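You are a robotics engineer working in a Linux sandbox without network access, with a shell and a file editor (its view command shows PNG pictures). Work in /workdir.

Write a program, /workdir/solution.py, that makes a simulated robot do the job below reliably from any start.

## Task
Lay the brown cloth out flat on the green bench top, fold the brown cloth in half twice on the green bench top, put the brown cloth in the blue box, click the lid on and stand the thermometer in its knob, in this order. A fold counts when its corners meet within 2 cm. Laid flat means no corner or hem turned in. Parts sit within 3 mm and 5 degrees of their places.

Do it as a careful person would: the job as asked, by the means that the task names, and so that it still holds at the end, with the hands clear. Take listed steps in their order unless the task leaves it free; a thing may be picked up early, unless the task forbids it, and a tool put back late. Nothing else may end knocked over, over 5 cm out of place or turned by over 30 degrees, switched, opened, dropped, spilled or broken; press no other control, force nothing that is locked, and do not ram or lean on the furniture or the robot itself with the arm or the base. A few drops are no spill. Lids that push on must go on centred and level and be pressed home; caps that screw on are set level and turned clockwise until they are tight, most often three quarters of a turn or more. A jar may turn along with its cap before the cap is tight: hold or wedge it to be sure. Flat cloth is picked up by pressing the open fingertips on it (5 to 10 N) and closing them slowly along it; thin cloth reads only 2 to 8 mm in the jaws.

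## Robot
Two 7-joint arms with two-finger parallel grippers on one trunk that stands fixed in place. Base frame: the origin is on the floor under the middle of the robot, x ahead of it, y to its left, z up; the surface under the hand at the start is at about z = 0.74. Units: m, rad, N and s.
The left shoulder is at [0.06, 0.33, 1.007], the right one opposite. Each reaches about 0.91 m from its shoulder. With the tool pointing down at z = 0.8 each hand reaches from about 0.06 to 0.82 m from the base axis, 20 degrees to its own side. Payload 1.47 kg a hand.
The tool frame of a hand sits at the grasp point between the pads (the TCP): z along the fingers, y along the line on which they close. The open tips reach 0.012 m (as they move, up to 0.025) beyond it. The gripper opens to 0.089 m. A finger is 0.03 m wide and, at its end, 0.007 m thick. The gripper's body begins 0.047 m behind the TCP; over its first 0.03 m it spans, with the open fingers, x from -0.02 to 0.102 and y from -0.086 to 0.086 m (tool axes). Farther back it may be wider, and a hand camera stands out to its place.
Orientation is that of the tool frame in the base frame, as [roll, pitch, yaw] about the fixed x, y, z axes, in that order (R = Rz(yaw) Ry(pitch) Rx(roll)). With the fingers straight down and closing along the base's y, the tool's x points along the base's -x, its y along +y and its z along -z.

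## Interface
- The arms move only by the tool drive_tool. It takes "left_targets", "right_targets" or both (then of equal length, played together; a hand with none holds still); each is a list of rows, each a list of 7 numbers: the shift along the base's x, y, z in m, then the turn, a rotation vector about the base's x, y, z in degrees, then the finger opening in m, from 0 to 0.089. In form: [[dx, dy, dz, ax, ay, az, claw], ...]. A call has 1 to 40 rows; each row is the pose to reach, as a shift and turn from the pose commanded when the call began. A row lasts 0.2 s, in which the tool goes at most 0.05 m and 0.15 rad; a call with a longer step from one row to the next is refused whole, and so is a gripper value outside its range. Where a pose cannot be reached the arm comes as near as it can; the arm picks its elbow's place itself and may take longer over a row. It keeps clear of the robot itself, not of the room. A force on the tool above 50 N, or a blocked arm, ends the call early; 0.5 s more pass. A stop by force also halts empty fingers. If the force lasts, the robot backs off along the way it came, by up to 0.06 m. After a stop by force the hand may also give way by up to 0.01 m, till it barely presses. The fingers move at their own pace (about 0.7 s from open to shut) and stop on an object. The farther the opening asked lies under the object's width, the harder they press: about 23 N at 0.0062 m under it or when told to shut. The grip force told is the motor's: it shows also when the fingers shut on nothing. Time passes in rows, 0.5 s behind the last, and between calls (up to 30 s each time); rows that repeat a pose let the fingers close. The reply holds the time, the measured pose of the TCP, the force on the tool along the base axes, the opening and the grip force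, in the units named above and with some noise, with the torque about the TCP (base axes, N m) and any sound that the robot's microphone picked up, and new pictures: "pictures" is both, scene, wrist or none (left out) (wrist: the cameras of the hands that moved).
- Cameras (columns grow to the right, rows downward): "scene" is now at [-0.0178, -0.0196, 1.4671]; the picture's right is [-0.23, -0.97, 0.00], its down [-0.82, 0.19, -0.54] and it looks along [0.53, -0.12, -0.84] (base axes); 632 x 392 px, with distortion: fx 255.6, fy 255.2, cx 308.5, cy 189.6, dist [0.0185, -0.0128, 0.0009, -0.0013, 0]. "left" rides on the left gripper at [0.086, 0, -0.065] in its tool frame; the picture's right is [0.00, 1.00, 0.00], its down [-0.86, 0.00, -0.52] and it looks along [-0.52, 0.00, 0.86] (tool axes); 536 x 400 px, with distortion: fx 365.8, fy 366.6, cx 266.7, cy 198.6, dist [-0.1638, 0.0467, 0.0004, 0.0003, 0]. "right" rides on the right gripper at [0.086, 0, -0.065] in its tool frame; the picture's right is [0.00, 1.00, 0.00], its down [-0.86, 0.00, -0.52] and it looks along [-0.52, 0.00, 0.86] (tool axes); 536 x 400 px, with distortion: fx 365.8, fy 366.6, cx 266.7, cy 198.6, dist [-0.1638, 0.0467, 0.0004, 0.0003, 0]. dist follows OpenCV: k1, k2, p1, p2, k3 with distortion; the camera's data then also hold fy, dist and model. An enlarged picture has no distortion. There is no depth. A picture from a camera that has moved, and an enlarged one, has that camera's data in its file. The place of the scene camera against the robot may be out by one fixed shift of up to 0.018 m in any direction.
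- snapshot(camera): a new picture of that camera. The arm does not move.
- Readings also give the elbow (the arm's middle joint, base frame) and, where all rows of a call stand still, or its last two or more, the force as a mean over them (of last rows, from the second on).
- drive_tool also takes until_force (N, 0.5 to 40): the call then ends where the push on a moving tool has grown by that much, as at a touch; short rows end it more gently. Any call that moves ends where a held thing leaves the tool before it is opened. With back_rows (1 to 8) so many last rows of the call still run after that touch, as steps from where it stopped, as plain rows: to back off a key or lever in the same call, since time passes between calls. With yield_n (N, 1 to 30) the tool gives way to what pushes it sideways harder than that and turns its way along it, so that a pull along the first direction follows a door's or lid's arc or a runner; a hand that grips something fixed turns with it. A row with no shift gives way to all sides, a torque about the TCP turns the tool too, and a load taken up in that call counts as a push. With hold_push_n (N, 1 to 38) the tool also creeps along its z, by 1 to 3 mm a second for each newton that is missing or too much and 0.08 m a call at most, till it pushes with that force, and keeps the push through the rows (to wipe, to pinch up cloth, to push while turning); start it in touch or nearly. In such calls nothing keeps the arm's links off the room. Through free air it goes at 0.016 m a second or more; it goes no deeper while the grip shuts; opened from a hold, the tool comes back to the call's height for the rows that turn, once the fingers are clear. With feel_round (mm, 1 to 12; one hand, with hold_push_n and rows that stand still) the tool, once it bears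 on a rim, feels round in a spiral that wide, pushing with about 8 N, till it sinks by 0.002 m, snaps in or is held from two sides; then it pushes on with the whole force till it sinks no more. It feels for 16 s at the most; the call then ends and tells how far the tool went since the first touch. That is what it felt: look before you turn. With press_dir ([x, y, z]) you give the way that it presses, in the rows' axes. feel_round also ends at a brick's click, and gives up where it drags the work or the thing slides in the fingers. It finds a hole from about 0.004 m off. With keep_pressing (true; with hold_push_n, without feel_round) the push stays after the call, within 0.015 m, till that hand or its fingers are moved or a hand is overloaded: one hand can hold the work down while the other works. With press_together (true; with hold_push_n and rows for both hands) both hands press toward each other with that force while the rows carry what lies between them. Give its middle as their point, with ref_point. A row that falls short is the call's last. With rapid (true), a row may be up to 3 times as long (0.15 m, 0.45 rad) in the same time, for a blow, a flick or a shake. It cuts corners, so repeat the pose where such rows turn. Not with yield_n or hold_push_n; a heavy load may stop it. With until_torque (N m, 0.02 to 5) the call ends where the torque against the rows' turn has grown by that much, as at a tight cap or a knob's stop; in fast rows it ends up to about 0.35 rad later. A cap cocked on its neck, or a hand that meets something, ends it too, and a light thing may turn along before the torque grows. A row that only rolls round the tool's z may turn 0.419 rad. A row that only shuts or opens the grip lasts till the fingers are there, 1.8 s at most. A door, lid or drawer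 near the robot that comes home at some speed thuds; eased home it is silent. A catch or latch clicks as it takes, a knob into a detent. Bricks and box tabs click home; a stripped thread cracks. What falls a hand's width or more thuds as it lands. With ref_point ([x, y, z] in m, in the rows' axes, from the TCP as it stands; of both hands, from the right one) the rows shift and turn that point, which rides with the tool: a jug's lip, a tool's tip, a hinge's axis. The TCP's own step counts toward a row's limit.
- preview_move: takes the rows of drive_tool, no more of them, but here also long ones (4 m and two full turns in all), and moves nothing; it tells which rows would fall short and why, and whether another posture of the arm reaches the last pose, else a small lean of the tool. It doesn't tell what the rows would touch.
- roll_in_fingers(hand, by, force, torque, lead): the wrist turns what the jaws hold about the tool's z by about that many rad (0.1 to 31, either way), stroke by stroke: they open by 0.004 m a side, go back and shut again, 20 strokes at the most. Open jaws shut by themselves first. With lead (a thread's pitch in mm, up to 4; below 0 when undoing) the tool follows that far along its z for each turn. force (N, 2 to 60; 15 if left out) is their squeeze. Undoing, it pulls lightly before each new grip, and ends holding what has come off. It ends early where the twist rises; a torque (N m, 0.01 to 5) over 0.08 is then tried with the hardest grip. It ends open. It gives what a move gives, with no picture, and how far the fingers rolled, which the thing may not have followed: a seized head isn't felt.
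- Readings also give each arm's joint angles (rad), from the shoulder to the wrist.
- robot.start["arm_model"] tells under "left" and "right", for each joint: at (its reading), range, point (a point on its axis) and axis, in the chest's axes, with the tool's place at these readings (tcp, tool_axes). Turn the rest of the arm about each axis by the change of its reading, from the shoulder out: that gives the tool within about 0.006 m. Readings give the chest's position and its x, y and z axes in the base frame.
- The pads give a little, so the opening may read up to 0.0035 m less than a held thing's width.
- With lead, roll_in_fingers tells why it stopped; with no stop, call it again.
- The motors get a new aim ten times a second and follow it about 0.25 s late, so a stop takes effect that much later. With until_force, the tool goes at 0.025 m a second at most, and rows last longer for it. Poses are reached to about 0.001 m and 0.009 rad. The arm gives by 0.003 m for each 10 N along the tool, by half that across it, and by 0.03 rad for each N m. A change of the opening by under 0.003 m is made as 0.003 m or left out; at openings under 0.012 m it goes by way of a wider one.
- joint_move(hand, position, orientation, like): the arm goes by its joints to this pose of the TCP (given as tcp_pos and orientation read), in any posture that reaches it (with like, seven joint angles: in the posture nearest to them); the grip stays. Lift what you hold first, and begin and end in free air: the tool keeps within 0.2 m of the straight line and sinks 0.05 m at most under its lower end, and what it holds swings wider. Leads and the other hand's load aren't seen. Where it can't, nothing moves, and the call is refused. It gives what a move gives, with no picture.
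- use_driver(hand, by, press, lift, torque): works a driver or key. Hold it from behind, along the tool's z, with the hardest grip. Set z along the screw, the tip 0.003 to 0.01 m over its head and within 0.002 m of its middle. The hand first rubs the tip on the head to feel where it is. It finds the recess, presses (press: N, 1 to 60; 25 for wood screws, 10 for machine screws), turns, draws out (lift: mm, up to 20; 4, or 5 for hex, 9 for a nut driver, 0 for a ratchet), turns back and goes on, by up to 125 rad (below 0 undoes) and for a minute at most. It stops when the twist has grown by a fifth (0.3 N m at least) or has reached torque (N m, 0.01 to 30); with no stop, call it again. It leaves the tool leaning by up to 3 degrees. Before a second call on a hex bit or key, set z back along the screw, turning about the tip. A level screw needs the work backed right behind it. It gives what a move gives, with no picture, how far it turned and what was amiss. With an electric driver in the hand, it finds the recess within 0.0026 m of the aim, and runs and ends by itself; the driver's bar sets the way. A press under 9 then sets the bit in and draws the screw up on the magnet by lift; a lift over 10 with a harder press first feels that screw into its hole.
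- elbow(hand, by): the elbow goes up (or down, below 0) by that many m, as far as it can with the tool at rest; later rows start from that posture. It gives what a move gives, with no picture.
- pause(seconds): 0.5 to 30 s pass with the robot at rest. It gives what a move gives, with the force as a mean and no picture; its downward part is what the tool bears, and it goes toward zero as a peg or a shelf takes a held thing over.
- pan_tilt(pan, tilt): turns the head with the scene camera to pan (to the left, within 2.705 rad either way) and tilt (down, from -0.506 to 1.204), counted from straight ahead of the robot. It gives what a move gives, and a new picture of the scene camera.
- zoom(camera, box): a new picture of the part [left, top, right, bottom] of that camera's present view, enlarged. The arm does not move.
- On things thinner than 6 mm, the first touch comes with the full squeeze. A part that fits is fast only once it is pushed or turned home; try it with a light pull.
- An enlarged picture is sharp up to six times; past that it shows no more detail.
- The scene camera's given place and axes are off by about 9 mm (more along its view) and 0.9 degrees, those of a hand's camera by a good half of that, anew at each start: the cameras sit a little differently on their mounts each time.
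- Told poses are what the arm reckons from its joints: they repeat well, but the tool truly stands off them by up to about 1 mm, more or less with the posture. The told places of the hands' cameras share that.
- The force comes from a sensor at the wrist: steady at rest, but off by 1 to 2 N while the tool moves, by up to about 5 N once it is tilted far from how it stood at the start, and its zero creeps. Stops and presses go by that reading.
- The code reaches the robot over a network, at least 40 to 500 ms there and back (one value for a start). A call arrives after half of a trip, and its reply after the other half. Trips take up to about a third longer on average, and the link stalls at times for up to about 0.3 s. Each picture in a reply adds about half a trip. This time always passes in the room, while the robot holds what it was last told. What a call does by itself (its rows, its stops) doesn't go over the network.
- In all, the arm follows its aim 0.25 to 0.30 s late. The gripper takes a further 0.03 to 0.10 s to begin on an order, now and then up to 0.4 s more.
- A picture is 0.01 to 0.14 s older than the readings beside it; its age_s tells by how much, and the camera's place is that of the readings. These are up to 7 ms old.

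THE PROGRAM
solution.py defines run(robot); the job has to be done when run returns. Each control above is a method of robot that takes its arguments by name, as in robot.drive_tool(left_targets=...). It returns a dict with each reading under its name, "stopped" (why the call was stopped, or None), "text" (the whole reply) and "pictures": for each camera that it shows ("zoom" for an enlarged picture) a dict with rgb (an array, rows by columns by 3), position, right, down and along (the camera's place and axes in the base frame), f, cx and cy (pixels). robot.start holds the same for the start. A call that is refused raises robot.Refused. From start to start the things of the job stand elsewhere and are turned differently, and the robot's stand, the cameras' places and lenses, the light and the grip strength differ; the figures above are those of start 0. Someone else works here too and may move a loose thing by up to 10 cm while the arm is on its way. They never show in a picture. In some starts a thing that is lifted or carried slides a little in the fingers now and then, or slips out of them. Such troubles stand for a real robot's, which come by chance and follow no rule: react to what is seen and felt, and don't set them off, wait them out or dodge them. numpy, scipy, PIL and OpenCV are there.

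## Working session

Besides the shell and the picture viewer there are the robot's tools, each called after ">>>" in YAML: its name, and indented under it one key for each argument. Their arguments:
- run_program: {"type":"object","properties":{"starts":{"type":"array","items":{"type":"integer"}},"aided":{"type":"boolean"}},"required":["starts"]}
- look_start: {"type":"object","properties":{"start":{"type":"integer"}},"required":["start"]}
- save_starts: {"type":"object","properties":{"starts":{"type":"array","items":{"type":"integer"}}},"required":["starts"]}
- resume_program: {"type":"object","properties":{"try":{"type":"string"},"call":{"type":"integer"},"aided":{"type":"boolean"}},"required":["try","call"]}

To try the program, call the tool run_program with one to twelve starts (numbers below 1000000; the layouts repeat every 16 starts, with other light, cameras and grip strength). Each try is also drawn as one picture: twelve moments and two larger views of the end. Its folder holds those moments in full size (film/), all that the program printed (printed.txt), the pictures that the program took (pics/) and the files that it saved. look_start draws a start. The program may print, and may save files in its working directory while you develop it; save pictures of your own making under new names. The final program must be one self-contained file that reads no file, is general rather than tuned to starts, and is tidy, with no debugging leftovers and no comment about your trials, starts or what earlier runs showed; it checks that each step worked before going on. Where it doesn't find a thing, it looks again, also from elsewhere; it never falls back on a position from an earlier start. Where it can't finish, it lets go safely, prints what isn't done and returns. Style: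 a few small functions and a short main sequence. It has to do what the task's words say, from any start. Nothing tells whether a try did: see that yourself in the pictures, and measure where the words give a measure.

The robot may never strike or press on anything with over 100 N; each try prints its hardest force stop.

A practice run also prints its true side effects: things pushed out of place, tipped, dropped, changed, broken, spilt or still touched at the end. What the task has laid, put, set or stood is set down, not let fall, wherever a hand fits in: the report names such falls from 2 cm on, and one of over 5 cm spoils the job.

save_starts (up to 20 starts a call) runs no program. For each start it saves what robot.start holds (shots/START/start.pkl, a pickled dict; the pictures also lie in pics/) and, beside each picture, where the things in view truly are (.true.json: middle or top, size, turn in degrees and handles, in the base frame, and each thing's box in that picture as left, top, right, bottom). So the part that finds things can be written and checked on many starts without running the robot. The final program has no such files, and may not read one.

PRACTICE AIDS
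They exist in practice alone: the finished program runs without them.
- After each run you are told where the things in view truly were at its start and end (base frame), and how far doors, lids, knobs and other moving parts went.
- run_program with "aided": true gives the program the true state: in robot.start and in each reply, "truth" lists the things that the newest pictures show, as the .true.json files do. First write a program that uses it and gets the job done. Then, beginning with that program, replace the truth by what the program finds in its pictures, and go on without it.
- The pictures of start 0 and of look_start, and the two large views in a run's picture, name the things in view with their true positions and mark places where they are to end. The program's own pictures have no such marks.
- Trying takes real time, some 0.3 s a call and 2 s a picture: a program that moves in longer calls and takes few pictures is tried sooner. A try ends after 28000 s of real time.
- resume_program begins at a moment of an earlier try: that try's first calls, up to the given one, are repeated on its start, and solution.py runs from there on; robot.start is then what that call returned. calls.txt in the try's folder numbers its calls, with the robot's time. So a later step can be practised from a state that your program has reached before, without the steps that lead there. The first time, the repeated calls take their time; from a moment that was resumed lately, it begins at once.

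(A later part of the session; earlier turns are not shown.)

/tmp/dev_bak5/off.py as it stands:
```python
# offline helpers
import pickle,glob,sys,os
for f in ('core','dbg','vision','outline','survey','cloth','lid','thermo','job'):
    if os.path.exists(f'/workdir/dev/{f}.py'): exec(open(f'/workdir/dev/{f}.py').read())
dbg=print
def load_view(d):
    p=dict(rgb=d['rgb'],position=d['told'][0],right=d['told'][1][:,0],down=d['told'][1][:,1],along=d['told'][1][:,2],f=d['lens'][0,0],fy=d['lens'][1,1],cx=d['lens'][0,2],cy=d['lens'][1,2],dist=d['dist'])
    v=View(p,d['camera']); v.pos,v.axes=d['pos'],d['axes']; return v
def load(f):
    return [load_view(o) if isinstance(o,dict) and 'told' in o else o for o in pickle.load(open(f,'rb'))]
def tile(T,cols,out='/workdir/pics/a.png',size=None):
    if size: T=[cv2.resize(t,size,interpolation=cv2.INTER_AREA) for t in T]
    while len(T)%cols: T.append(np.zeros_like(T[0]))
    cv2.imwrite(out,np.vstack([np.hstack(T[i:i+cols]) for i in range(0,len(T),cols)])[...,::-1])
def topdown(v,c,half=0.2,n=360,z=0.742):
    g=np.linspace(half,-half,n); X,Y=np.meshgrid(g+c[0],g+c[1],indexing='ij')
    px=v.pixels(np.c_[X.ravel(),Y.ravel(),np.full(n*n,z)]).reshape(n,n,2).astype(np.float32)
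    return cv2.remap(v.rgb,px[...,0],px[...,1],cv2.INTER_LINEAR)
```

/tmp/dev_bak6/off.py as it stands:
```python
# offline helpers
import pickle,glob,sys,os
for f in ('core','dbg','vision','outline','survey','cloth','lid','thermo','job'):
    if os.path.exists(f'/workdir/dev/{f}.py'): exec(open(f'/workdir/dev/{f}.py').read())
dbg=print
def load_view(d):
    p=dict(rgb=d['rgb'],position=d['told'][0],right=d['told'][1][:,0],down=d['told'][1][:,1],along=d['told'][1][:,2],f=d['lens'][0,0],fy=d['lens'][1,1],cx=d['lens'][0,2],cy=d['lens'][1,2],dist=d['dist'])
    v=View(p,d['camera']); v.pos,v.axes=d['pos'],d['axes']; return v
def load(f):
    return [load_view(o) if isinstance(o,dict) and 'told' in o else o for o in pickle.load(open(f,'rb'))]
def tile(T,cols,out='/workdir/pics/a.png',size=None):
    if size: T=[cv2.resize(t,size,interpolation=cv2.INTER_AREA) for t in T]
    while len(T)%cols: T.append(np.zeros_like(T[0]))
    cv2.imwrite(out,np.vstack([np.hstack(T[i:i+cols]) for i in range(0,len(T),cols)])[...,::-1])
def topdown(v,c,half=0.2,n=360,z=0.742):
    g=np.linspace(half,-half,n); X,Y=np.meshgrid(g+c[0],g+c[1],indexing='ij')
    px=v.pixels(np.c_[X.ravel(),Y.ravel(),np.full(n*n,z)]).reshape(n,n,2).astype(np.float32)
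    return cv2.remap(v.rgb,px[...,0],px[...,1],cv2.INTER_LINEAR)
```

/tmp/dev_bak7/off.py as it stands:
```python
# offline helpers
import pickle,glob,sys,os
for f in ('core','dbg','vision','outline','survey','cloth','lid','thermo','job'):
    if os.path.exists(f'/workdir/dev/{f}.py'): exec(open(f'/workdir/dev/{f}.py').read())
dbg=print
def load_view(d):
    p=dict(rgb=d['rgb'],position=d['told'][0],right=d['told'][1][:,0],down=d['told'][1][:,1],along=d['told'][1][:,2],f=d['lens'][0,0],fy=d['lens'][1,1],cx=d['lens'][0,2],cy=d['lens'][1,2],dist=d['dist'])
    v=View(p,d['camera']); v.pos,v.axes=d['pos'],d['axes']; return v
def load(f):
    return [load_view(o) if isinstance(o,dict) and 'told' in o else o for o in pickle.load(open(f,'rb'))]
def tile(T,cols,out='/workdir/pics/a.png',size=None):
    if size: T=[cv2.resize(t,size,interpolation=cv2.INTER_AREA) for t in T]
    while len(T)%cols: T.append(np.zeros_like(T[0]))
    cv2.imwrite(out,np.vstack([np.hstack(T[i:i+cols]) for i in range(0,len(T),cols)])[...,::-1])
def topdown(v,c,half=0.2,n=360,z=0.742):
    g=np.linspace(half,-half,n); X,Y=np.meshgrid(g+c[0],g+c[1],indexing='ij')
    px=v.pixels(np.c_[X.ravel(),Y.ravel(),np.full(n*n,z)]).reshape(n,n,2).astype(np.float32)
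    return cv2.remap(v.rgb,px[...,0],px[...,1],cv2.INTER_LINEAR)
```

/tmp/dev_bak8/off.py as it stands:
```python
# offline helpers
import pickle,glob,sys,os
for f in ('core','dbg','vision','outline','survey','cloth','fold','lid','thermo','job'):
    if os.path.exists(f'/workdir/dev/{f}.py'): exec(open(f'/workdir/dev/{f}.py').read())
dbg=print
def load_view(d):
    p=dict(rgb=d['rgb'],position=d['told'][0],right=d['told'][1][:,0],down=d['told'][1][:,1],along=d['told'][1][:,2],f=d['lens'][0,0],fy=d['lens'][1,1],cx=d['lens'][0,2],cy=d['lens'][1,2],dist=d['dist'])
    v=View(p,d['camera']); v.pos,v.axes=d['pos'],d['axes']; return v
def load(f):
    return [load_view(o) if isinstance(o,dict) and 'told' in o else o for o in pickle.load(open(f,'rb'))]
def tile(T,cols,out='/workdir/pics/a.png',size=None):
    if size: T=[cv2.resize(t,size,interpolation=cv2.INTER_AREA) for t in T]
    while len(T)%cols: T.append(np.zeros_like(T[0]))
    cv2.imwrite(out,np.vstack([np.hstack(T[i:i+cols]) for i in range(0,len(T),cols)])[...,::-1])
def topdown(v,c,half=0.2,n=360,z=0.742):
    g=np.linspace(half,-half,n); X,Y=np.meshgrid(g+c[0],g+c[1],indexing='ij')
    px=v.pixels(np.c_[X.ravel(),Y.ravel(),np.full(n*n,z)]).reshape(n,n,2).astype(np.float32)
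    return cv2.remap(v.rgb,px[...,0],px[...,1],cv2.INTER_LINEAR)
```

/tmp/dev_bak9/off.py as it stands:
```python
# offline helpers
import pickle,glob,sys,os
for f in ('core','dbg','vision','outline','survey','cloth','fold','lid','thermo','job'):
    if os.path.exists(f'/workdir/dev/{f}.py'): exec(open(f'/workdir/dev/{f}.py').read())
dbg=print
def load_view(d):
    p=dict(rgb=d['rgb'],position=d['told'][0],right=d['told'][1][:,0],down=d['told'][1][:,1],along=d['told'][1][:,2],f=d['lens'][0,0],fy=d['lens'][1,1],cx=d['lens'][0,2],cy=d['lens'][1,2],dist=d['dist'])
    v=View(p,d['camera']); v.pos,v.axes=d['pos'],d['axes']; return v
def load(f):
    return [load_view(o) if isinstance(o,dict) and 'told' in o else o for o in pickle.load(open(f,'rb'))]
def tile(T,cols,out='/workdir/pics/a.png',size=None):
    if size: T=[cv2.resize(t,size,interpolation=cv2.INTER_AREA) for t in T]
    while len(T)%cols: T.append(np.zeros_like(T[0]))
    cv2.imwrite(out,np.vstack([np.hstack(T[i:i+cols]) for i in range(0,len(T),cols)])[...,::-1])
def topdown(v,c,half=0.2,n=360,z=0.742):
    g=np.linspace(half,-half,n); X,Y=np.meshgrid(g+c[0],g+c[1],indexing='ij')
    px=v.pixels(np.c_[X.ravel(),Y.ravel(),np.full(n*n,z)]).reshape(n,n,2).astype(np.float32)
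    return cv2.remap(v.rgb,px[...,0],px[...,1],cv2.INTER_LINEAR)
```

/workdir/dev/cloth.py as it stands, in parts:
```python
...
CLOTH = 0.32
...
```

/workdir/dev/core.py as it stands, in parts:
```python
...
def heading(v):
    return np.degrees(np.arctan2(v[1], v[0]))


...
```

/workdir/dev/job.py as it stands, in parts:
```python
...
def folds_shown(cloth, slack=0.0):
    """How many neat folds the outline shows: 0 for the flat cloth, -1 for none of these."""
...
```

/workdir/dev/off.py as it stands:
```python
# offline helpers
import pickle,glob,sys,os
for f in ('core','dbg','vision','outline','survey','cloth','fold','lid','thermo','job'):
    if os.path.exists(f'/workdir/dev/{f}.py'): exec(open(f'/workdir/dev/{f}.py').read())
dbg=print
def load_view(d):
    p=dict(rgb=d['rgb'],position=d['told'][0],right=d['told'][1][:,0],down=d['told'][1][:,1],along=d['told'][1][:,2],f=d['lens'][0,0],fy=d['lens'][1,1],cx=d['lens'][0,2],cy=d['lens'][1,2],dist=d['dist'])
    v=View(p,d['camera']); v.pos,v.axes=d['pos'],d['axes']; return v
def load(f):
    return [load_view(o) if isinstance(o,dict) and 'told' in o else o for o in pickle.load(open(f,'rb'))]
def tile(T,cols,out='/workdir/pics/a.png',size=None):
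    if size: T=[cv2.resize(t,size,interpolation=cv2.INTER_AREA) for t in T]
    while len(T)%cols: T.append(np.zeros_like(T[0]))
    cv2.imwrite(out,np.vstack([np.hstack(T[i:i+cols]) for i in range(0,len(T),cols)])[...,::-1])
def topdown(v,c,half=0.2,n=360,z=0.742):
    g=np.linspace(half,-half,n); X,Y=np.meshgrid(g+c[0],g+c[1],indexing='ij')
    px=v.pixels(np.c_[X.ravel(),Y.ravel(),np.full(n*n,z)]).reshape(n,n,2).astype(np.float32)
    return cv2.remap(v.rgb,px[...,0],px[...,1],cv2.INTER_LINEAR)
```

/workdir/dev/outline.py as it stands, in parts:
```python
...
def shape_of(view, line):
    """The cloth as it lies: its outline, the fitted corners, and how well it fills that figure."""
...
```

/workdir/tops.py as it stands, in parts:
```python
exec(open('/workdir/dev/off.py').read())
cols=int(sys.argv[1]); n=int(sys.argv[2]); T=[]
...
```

View /workdir/pics/a.png

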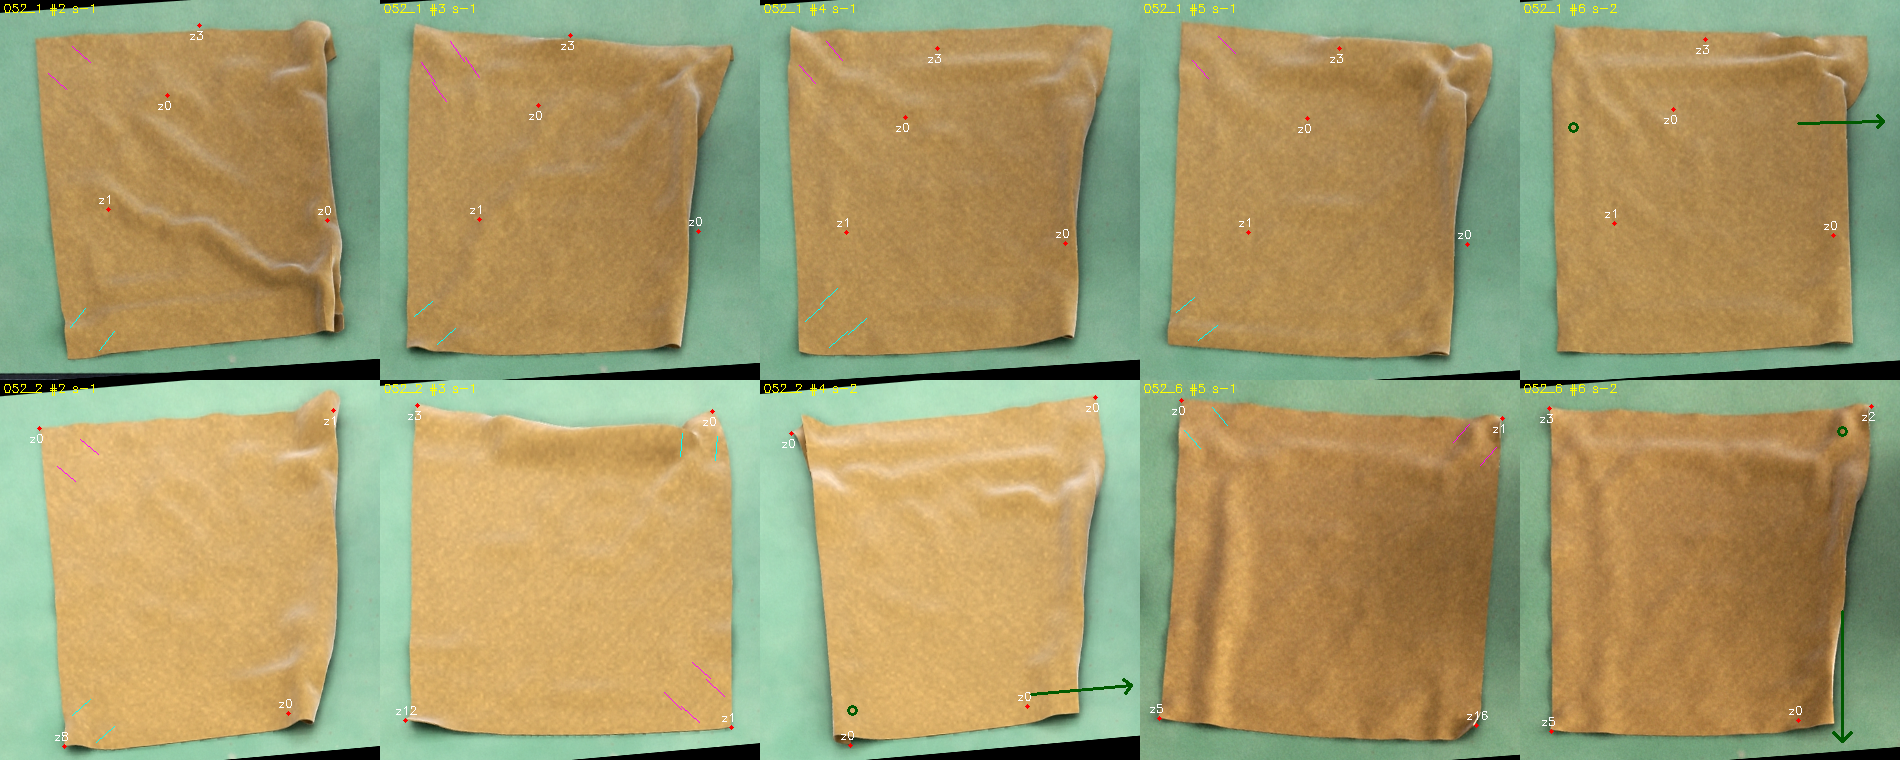

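```bash
cd /workdir && grep -B4 "FAILED the left hand fell" runs/052_start3/log.txt | cut -c1-330;  grep -E "^plans|TAKE|PREVIEW" runs/052_start3/log.txt | cut -c1-260 | sed -n 1,40p; python3 /tmp/seq.py 4 440 052_start3:2-7 052_start10:2-3 | grep -v tucked
```

```text
[105] press<pinch<spread_once  t=204.0 | r [0.4887, 0.0728, 0.7678] y-89 l[1, 0] F[1.9, -0.5, 10.2] w0.0019
[106] pinch<spread_once<pack_cloth  t=205.2 | r [0.4862, 0.0708, 0.7806] y-88 l[0, 0] F[0.2, 0.3, 0.2] w0.0019
[107] go<through<lift  t=208.3 | l [0.467, 0.2315, 0.9834] y215 l[0, 0] F[0.3, -0.4, -0.5] w0.0047 | r [0.5645, 0.0412, 0.9804] y-101 l[0, 0] F[0.4, -0.3, -0.2] w0.0019 right hand SHORT: row 11 (row 11: joint 1 at its end (1 is at the shoulder); short by 0.005 m and 0.0 rad)
[108] go<through<lift  t=209.2 | l [0.487, 0.2287, 0.9972] y213 l[0, 0] F[0.2, -0.4, -0.7] w0.0047 | r [0.5675, 0.0395, 0.9842] y-102 l[0, 0] F[0.1, 0.1, -0.1] w0.0019 right hand SHORT: row 1 (row 1: joint 1 at its end (1 is at the shoulder); short by 0.018 m and 0.035 rad)
FAILED the left hand fell short of its aim
plans [(np.float64(12.62), array([0.4379, 0.0919]), array([ 0.3966, -0.0254]), 19, False), (np.float64(13.72), array([0.3886, 0.0645]), array([ 0.3966, -0.0254]), -5, False), (np.float64(14.56), array([0.571 , 0.0619]), array([ 0.5137, -0.0502]), 27, True)]
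   PREVIEW every row is in reach
   TAKE {'left': (array([0.4379, 0.0919]), 0.036, 70), 'right': (array([ 0.3966, -0.0254]), 0.036, -44)} False
plans [(np.float64(-2.2), array([0.6212, 0.0268]), array([0.3569, 0.013 ]), 87, True), (np.float64(-1.08), array([0.6171, 0.1641]), array([0.6212, 0.0268]), -1, True), (np.float64(1.27), array([0.3753, 0.1866]), array([0.535 , 0.1687]), -83, True)]
   PREVIEW every row is in reach
   TAKE {'right': (array([0.3569, 0.013 ]), 0.036, 85), 'left': (array([0.6212, 0.0268]), 0.036, 85)} True
plans [(np.float64(12.67), array([0.3425, 0.2462]), array([0.4863, 0.067 ]), -38, False), (np.float64(13.6), array([0.3234, 0.2365]), array([0.4863, 0.067 ]), -43, False), (np.float64(13.87), array([0.4863, 0.067 ]), array([0.5996, 0.0062]), -61, False)]
   PREVIEW every row is in reach
   TAKE {'left': (array([0.3425, 0.2462]), 0.04, -50), 'right': (array([0.4863, 0.067 ]), 0.036, -45)} False
plans [(np.float64(13.2), array([0.5511, 0.0677]), array([ 0.3554, -0.0759]), 53, True), (np.float64(13.82), array([0.5511, 0.0677]), array([ 0.3257, -0.0927]), 54, True), (np.float64(15.49), array([0.4032, 0.0796]), array([0.558 , 0.1012]), -97, True)]
   PREVIEW every row is in reach
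   TAKE {'right': (array([ 0.3554, -0.0759]), 0.04, 70), 'left': (array([0.5511, 0.0677]), 0.04, 50)} True
plans [(np.float64(1.6), array([0.6251, 0.0372]), array([ 0.5984, -0.0557]), 15, True), (np.float64(1.68), array([0.5267, 0.2331]), array([0.4074, 0.0531]), 33, False), (np.float64(2.16), array([0.4074, 0.0531]), array([ 0.5984, -0.0557]), -60, False)]
   PREVIEW every row is in reach
   TAKE {'right': (array([ 0.5984, -0.0557]), 0.036, 30), 'left': (array([0.6251, 0.0372]), 0.04, 30)} True
plans [(np.float64(14.79), array([0.3685, 0.1302]), array([0.6022, 0.1567]), -96, True), (np.float64(14.9), array([0.4518, 0.2116]), array([0.3685, 0.1302]), 45, False), (np.float64(14.94), array([0.4518, 0.2116]), array([0.367, 0.112]), 40, False)]
   PREVIEW every row is in reach
   TAKE {'right': (array([0.6022, 0.1567]), 0.04, -63), 'left': (array([0.3685, 0.1302]), 0.036, -132)} True
plans [(np.float64(15.02), array([0.6611, 0.0923]), array([ 0.6232, -0.0084]), 20, True), (np.float64(15.17), array([0.6512, 0.1661]), array([ 0.6232, -0.0084]), 9, True), (np.float64(15.4), array([0.6482, 0.0393]), array([ 0.5177, -0.084 ]), 46, True)]
   PREVIEW every row is in reach
   TAKE {'right': (array([ 0.6232, -0.0084]), 0.04, 25), 'left': (array([0.6611, 0.0923]), 0.04, 15)} True
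```

View /workdir/pics/a.png

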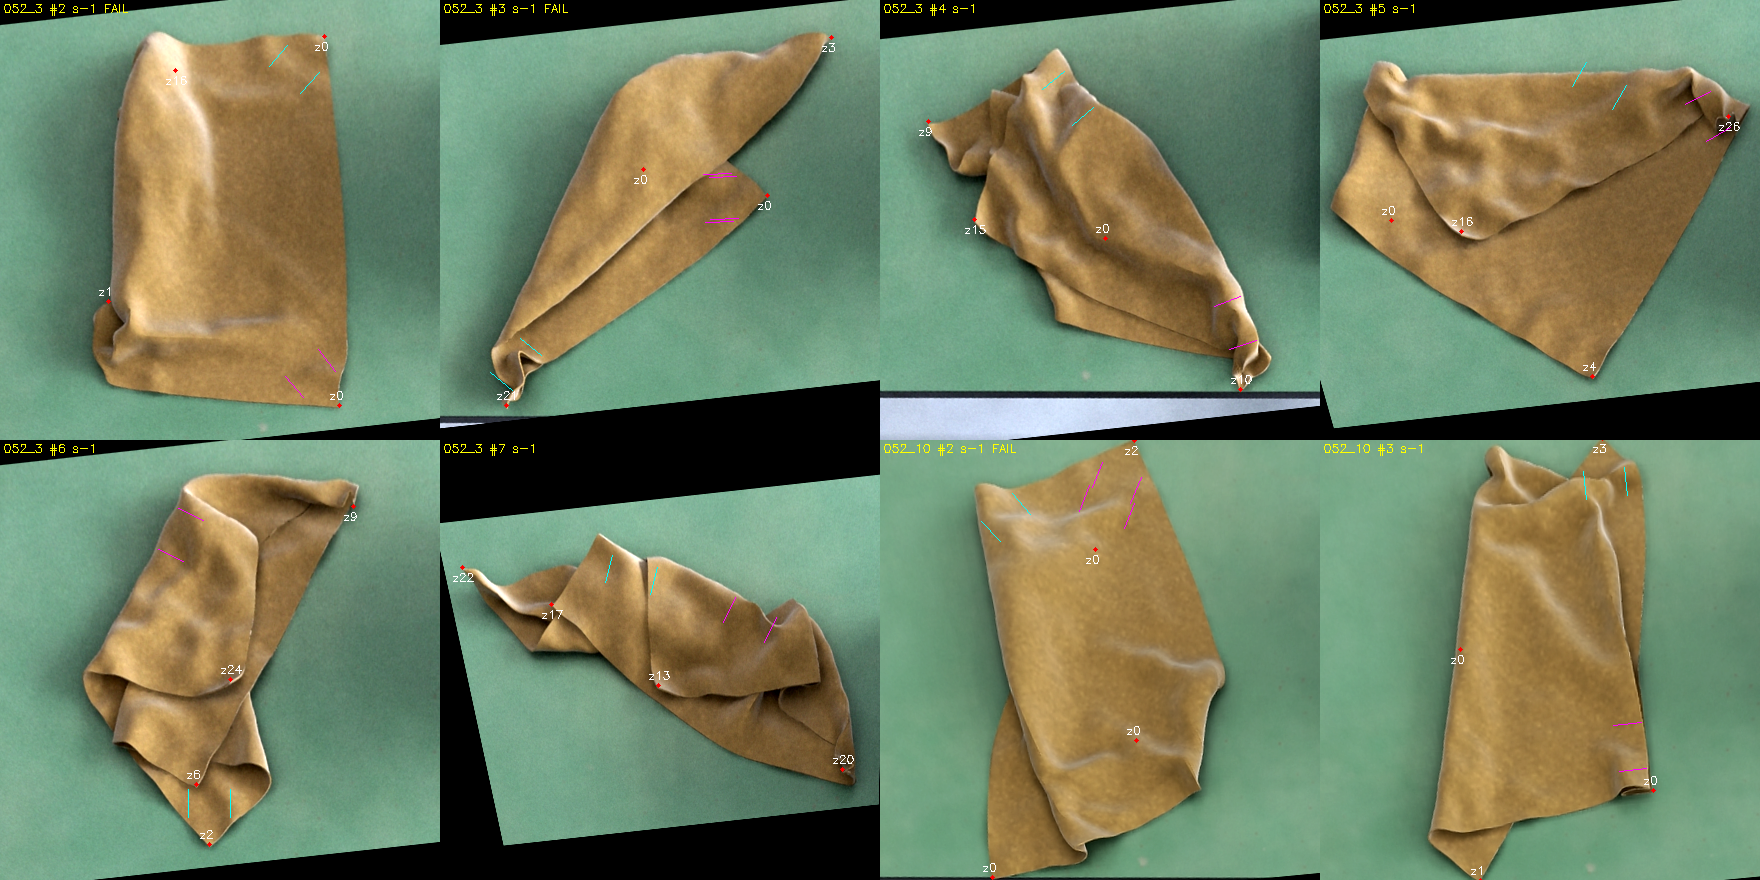

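```bash
cd /workdir && grep -H "held thing left" runs/0[3-5]*/log.txt | grep -v FAILED | sed -E 's#runs/([0-9]+)_start([0-9]+)/log.txt:\[([0-9]+)\] ([a-z_<]+).*(row [0-9]+ \([a-z]+).*#\2 \1 \3 \4 \5#' | sort -n | awk '{printf "%s | ", $0} END {print ""}'; python3 - <<'E'
import pickle
s=pickle.load(open('/workdir/shots/0/start.pkl','rb'))
for h in('left','right'): print([j['range'] for j in s['arm_model'][h]['joints']] if 'joints' in s['arm_model'][h] else s['arm_model'][h])
E
grep -B3 -A1 "held thing left" runs/052_start3/log.txt | cut -c1-250 | head -6; grep -E "park" runs/052_start3/log.txt | sed -E 's/.*(q\[[^]]*\]).*(q\[[^]]*\]).*/\1 \2/' | cut -c1-120 | head
```

```text
0 037 159 pinch<spread_once<pack_cloth row 3 (right | 0 038 58 go<through<lift row 5 (left | 0 049 136 go<through<lift row 22 (right | 0 050 29 go<shift_lid<make_room row 6 (left | 0 051 69 press<pinch<spread_once row 11 (left | 1 037 178 go<move_thermometer<stand_in_knob row 9 (left | 1 038 208 go<through<lift row 7 (right | 3 037 210 pinch<spread_once<pack_cloth row 3 (left | 3 037 255 pinch<spread_once<pack_cloth row 3 (right | 3 037 73 press<pinch<spread_once row 5 (right | 3 037 77 press<pinch<spread_once row 4 (right | 3 052 87 go<through<lift row 14 (left | 4 032 26 pinch<second_fold row 3 (right | 4 050 47 pinch<spread_once<pack_cloth row 3 (left | 5 050 29 go<move_thermometer<make_room row 5 (left | 6 037 203 go<close_box<persist row 5 (right | 6 037 86 pinch<spread_once<pack_cloth row 3 (left | 6 041 16 pinch row 3 (right | 6 041 8 pinch row 3 (right | 7 037 170 go<close_box<persist row 7 (right | 8 038 108 go<through<lift row 8 (right | 8 038 134 go<through<lift row 8 (left | 9 037 61 pinch<spread_once<pack_cloth row 3 (right | 9 038 202 go<through<lift row 8 (right | 9 038 55 go<through<lift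 row 6 (right | 10 051 55 tauten<lay_out<spread_once row 7 (left | 10 051 71 pinch<spread_once<pack_cloth row 3 (left | 10 052 137 go<through<lift row 27 (left | 11 037 79 go<through<lift row 17 (left | 11 038 203 go<through<lift row 7 (right | 11 051 41 go<move_thermometer<make_room row 12 (left | 11 052 30 go<move_thermometer<make_room row 5 (left | 
{'at': [0.4749, -0.08762, 0.04398, 2.01778, 0.00384, 1.21196, -2.62375], 'range': [[-3.05433, 3.05433], [-2.02458, 2.05949], [-3.05433, 3.05433], [-0.05236, 3.15905], [-3.05433, 3.05433], [-1.65806, 3.10669], [-3.05433, 3.05433]], 'point': [[0.06, 0.33, 0.0], [0.06, 0.33, 0.0], [0.0372, 0.3417, 0.2919], [0.0826, 0.3158, 0.2965], [0.3848, 0.1435, 0.2486], [0.3848, 0.1435, 0.2486], [0.4509, 0.106, 0.1515]], 'axis': [[0.0, 0.0, -1.0], [0.4572, 0.8894, 0.0], [0.0778, -0.04, -0.9962], [0.4957, 0.8685, 0.0038], [-0.8137, 0.4628, 0.3517], [0.4945, 0.8692, 0.0003], [0.0003, -0.0005, 1.0]], 'slides': [False, False, False, False, False, False, False], 'tcp': [0.4508, 0.1061, 0.0017], 'tool_axes': [[-1.0, -0.0006, 0.0003], [-0.0006, 1.0, 0.0005], [-0.0003, 0.0005, -1.0]]}
{'at': [1.07111, -0.61261, -0.77737, 2.15758, -0.41766, 1.45805, -2.69863], 'range': [[-3.05433, 3.05433], [-2.02458, 2.05949], [-3.05433, 3.05433], [-0.05236, 3.15905], [-3.05433, 3.05433], [-1.65806, 3.10669], [-3.05433, 3.05433]], 'point': [[0.06, -0.33, 0.0], [0.06, -0.33, 0.0], [-0.0207, -0.4779, 0.2397], [0.0263, -0.4687, 0.2612], [0.3544, -0.3479, 0.2934], [0.3544, -0.3479, 0.2934], [0.4231, -0.3152, 0.1964]], 'axis': [[0.0, 0.0, 1.0], [-0.8777, 0.4792, 0.0], [-0.2755, -0.5047, 0.8181], [-0.3506, 0.8452, 0.4034], [0.8979, 0.4258, -0.1117], [-0.4285, 0.9036, 0.0003], [0.0005, 0.0006, -1.0]], 'slides': [False, False, False, False, False, False, False], 'tcp': [0.4232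, -0.3151, 0.0466], 'tool_axes': [[-1.0, 0.0002, -0.0005], [0.0002, 1.0, 0.0006], [0.0005, 0.0006, -1.0]]}
[84] press<pinch<spread_once  t=148.3 | l [0.6224, 0.0261, 0.7664] y139 l[0, 0] F[-0.5, 0.2, 7.5] w0.0357 | r [0.3581, 0.0136, 0.7653] y-140 l[0, 0] F[-0.8, -1.2, 8.3] w0.0363
[85] press<pinch<spread_once  t=151.6 | l [0.6103, 0.0364, 0.7664] y139 l[0, 0] F[1.5, -1.3, 7.5] w0.0025 | r [0.3721, 0.0252, 0.7656] y-141 l[0, 0] F[-0.9, -1.1, 8.3] w0.0025
[86] pinch<spread_once<pack_cloth  t=152.9 | l [0.607, 0.0384, 0.779] y139 l[0, 0] F[0.4, 0.1, -0.5] w0.0019 | r [0.3708, 0.024, 0.7814] y-141 l[0, 0] F[0.4, 0.1, 0.0] w0.0025
[87] go<through<lift  t=156.3 | l [0.4958, 0.1136, 1.0009] y170 l[0, 0] F[0.5, 0.2, -0.6] w0.0 | r [0.3164, -0.0126, 1.0011] y-109 l[0, 0] F[0.2, 0.1, 0.1] w0.0025 stopped in row 14 (left hand): the held thing left the tool; the commanded pose is now
FAILED a move was cut short: stopped in row 14 (left hand): the held thing left the tool; the commanded pose is now the measured one
[88] trail_out<put_cloth_down<pack_cloth  t=157.8 | l [0.4959, 0.1137, 1.0005] y170 l[0, 0] F[0.5, 0.1, -0.4] w0.0301
q[-0.8, -0.6, 0.3, 2.2, 0.2, 1.5, -2.1] q[0.2, -0.6, -0.4, 2.2, -0.2, 1.6, -1.7]
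[13] reset_posture<park<survey joint_move t=22.7 | l [0.3496, 0.44, 1.0998] y90 l[0, 0] F[-0.2, 0.0, -0.1] w0.0887 q[0.6
q[0.6, -0.7, -0.6, 2.1, -0.4, 1.6, -1.5] q[0.2, -0.6, -0.4, 2.2, -0.2, 1.6, -1.7]
[36] park<move_thermometer<make_room  t=52.4 | l [0.3499, 0.4402, 1.1007] y90 l[0, 0] F[0.7, -0.8, -0.4] w0.0887 q[0.5, 
[52] park<shift_lid<make_room  t=72.8 | l [0.3498, 0.4405, 1.1004] y90 l[0, 0] F[0.5, 0.2, -0.1] w0.0887 q[0.3, -0.7, -0
q[0.3, -0.7, -0.5, 2.2, -0.3, 1.6, -1.6] q[0.2, -0.6, -0.4, 2.2, -0.2, 1.6, -1.7]
q[0.5, -0.7, -0.5, 2.2, -0.3, 1.6, -1.6] q[1.1, -1.1, -0.7, 2.1, -0.7, 1.9, -1.1]
[89] park<trail_out<put_cloth_down  t=160.9 | l [0.3491, 0.4401, 1.1002] y90 l[0, 0] F[0.5, -0.5, -0.3] w0.0887 q[0.7, -
q[0.7, -0.8, -0.7, 2.1, -0.5, 1.7, -1.4] q[1.1, -1.1, -0.7, 2.1, -0.7, 1.9, -1.1]
[110] park<trail_out<put_cloth_down  t=214.9 | r [0.351, -0.439, 1.1001] y-90 l[0, 0] F[0.1, 0.5, 0.1] w0.0887 q[1.6, -1
```

```bash
cd /workdir && cp -r dev /tmp/dev_bak10 && cat > /tmp/rect.py <<'E'
exec(open('/workdir/dev/off.py').read())
T=[]
for f in sorted(glob.glob('/workdir/runs/05[012]_*/*_cloth.pkl')):
    v,line,tr=load(f); a=cv2.contourArea(np.float32(line))/CLOTH**2
    if not 0.45<a<0.8: continue
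    cl=shape_of(v,line)
    if folds_shown(cl,0.005)>0: continue
    t=np.radians(heading((np.roll(line,-8,0)-np.roll(line,8,0)).T))
    r=abs(np.exp(4j*t).mean())
    c=(line.max(0)+line.min(0))/2; im=topdown(v,c,0.22,150)
    cv2.putText(im,'a%.2f r%.2f'%(a,r),(3,12),0,0.45,(255,255,0),1); T.append((r,im))
T.sort(key=lambda t:t[0]); print(len(T)); tile([t[1] for t in T],12)
E
python3 /tmp/rect.py
```

```text
86
```

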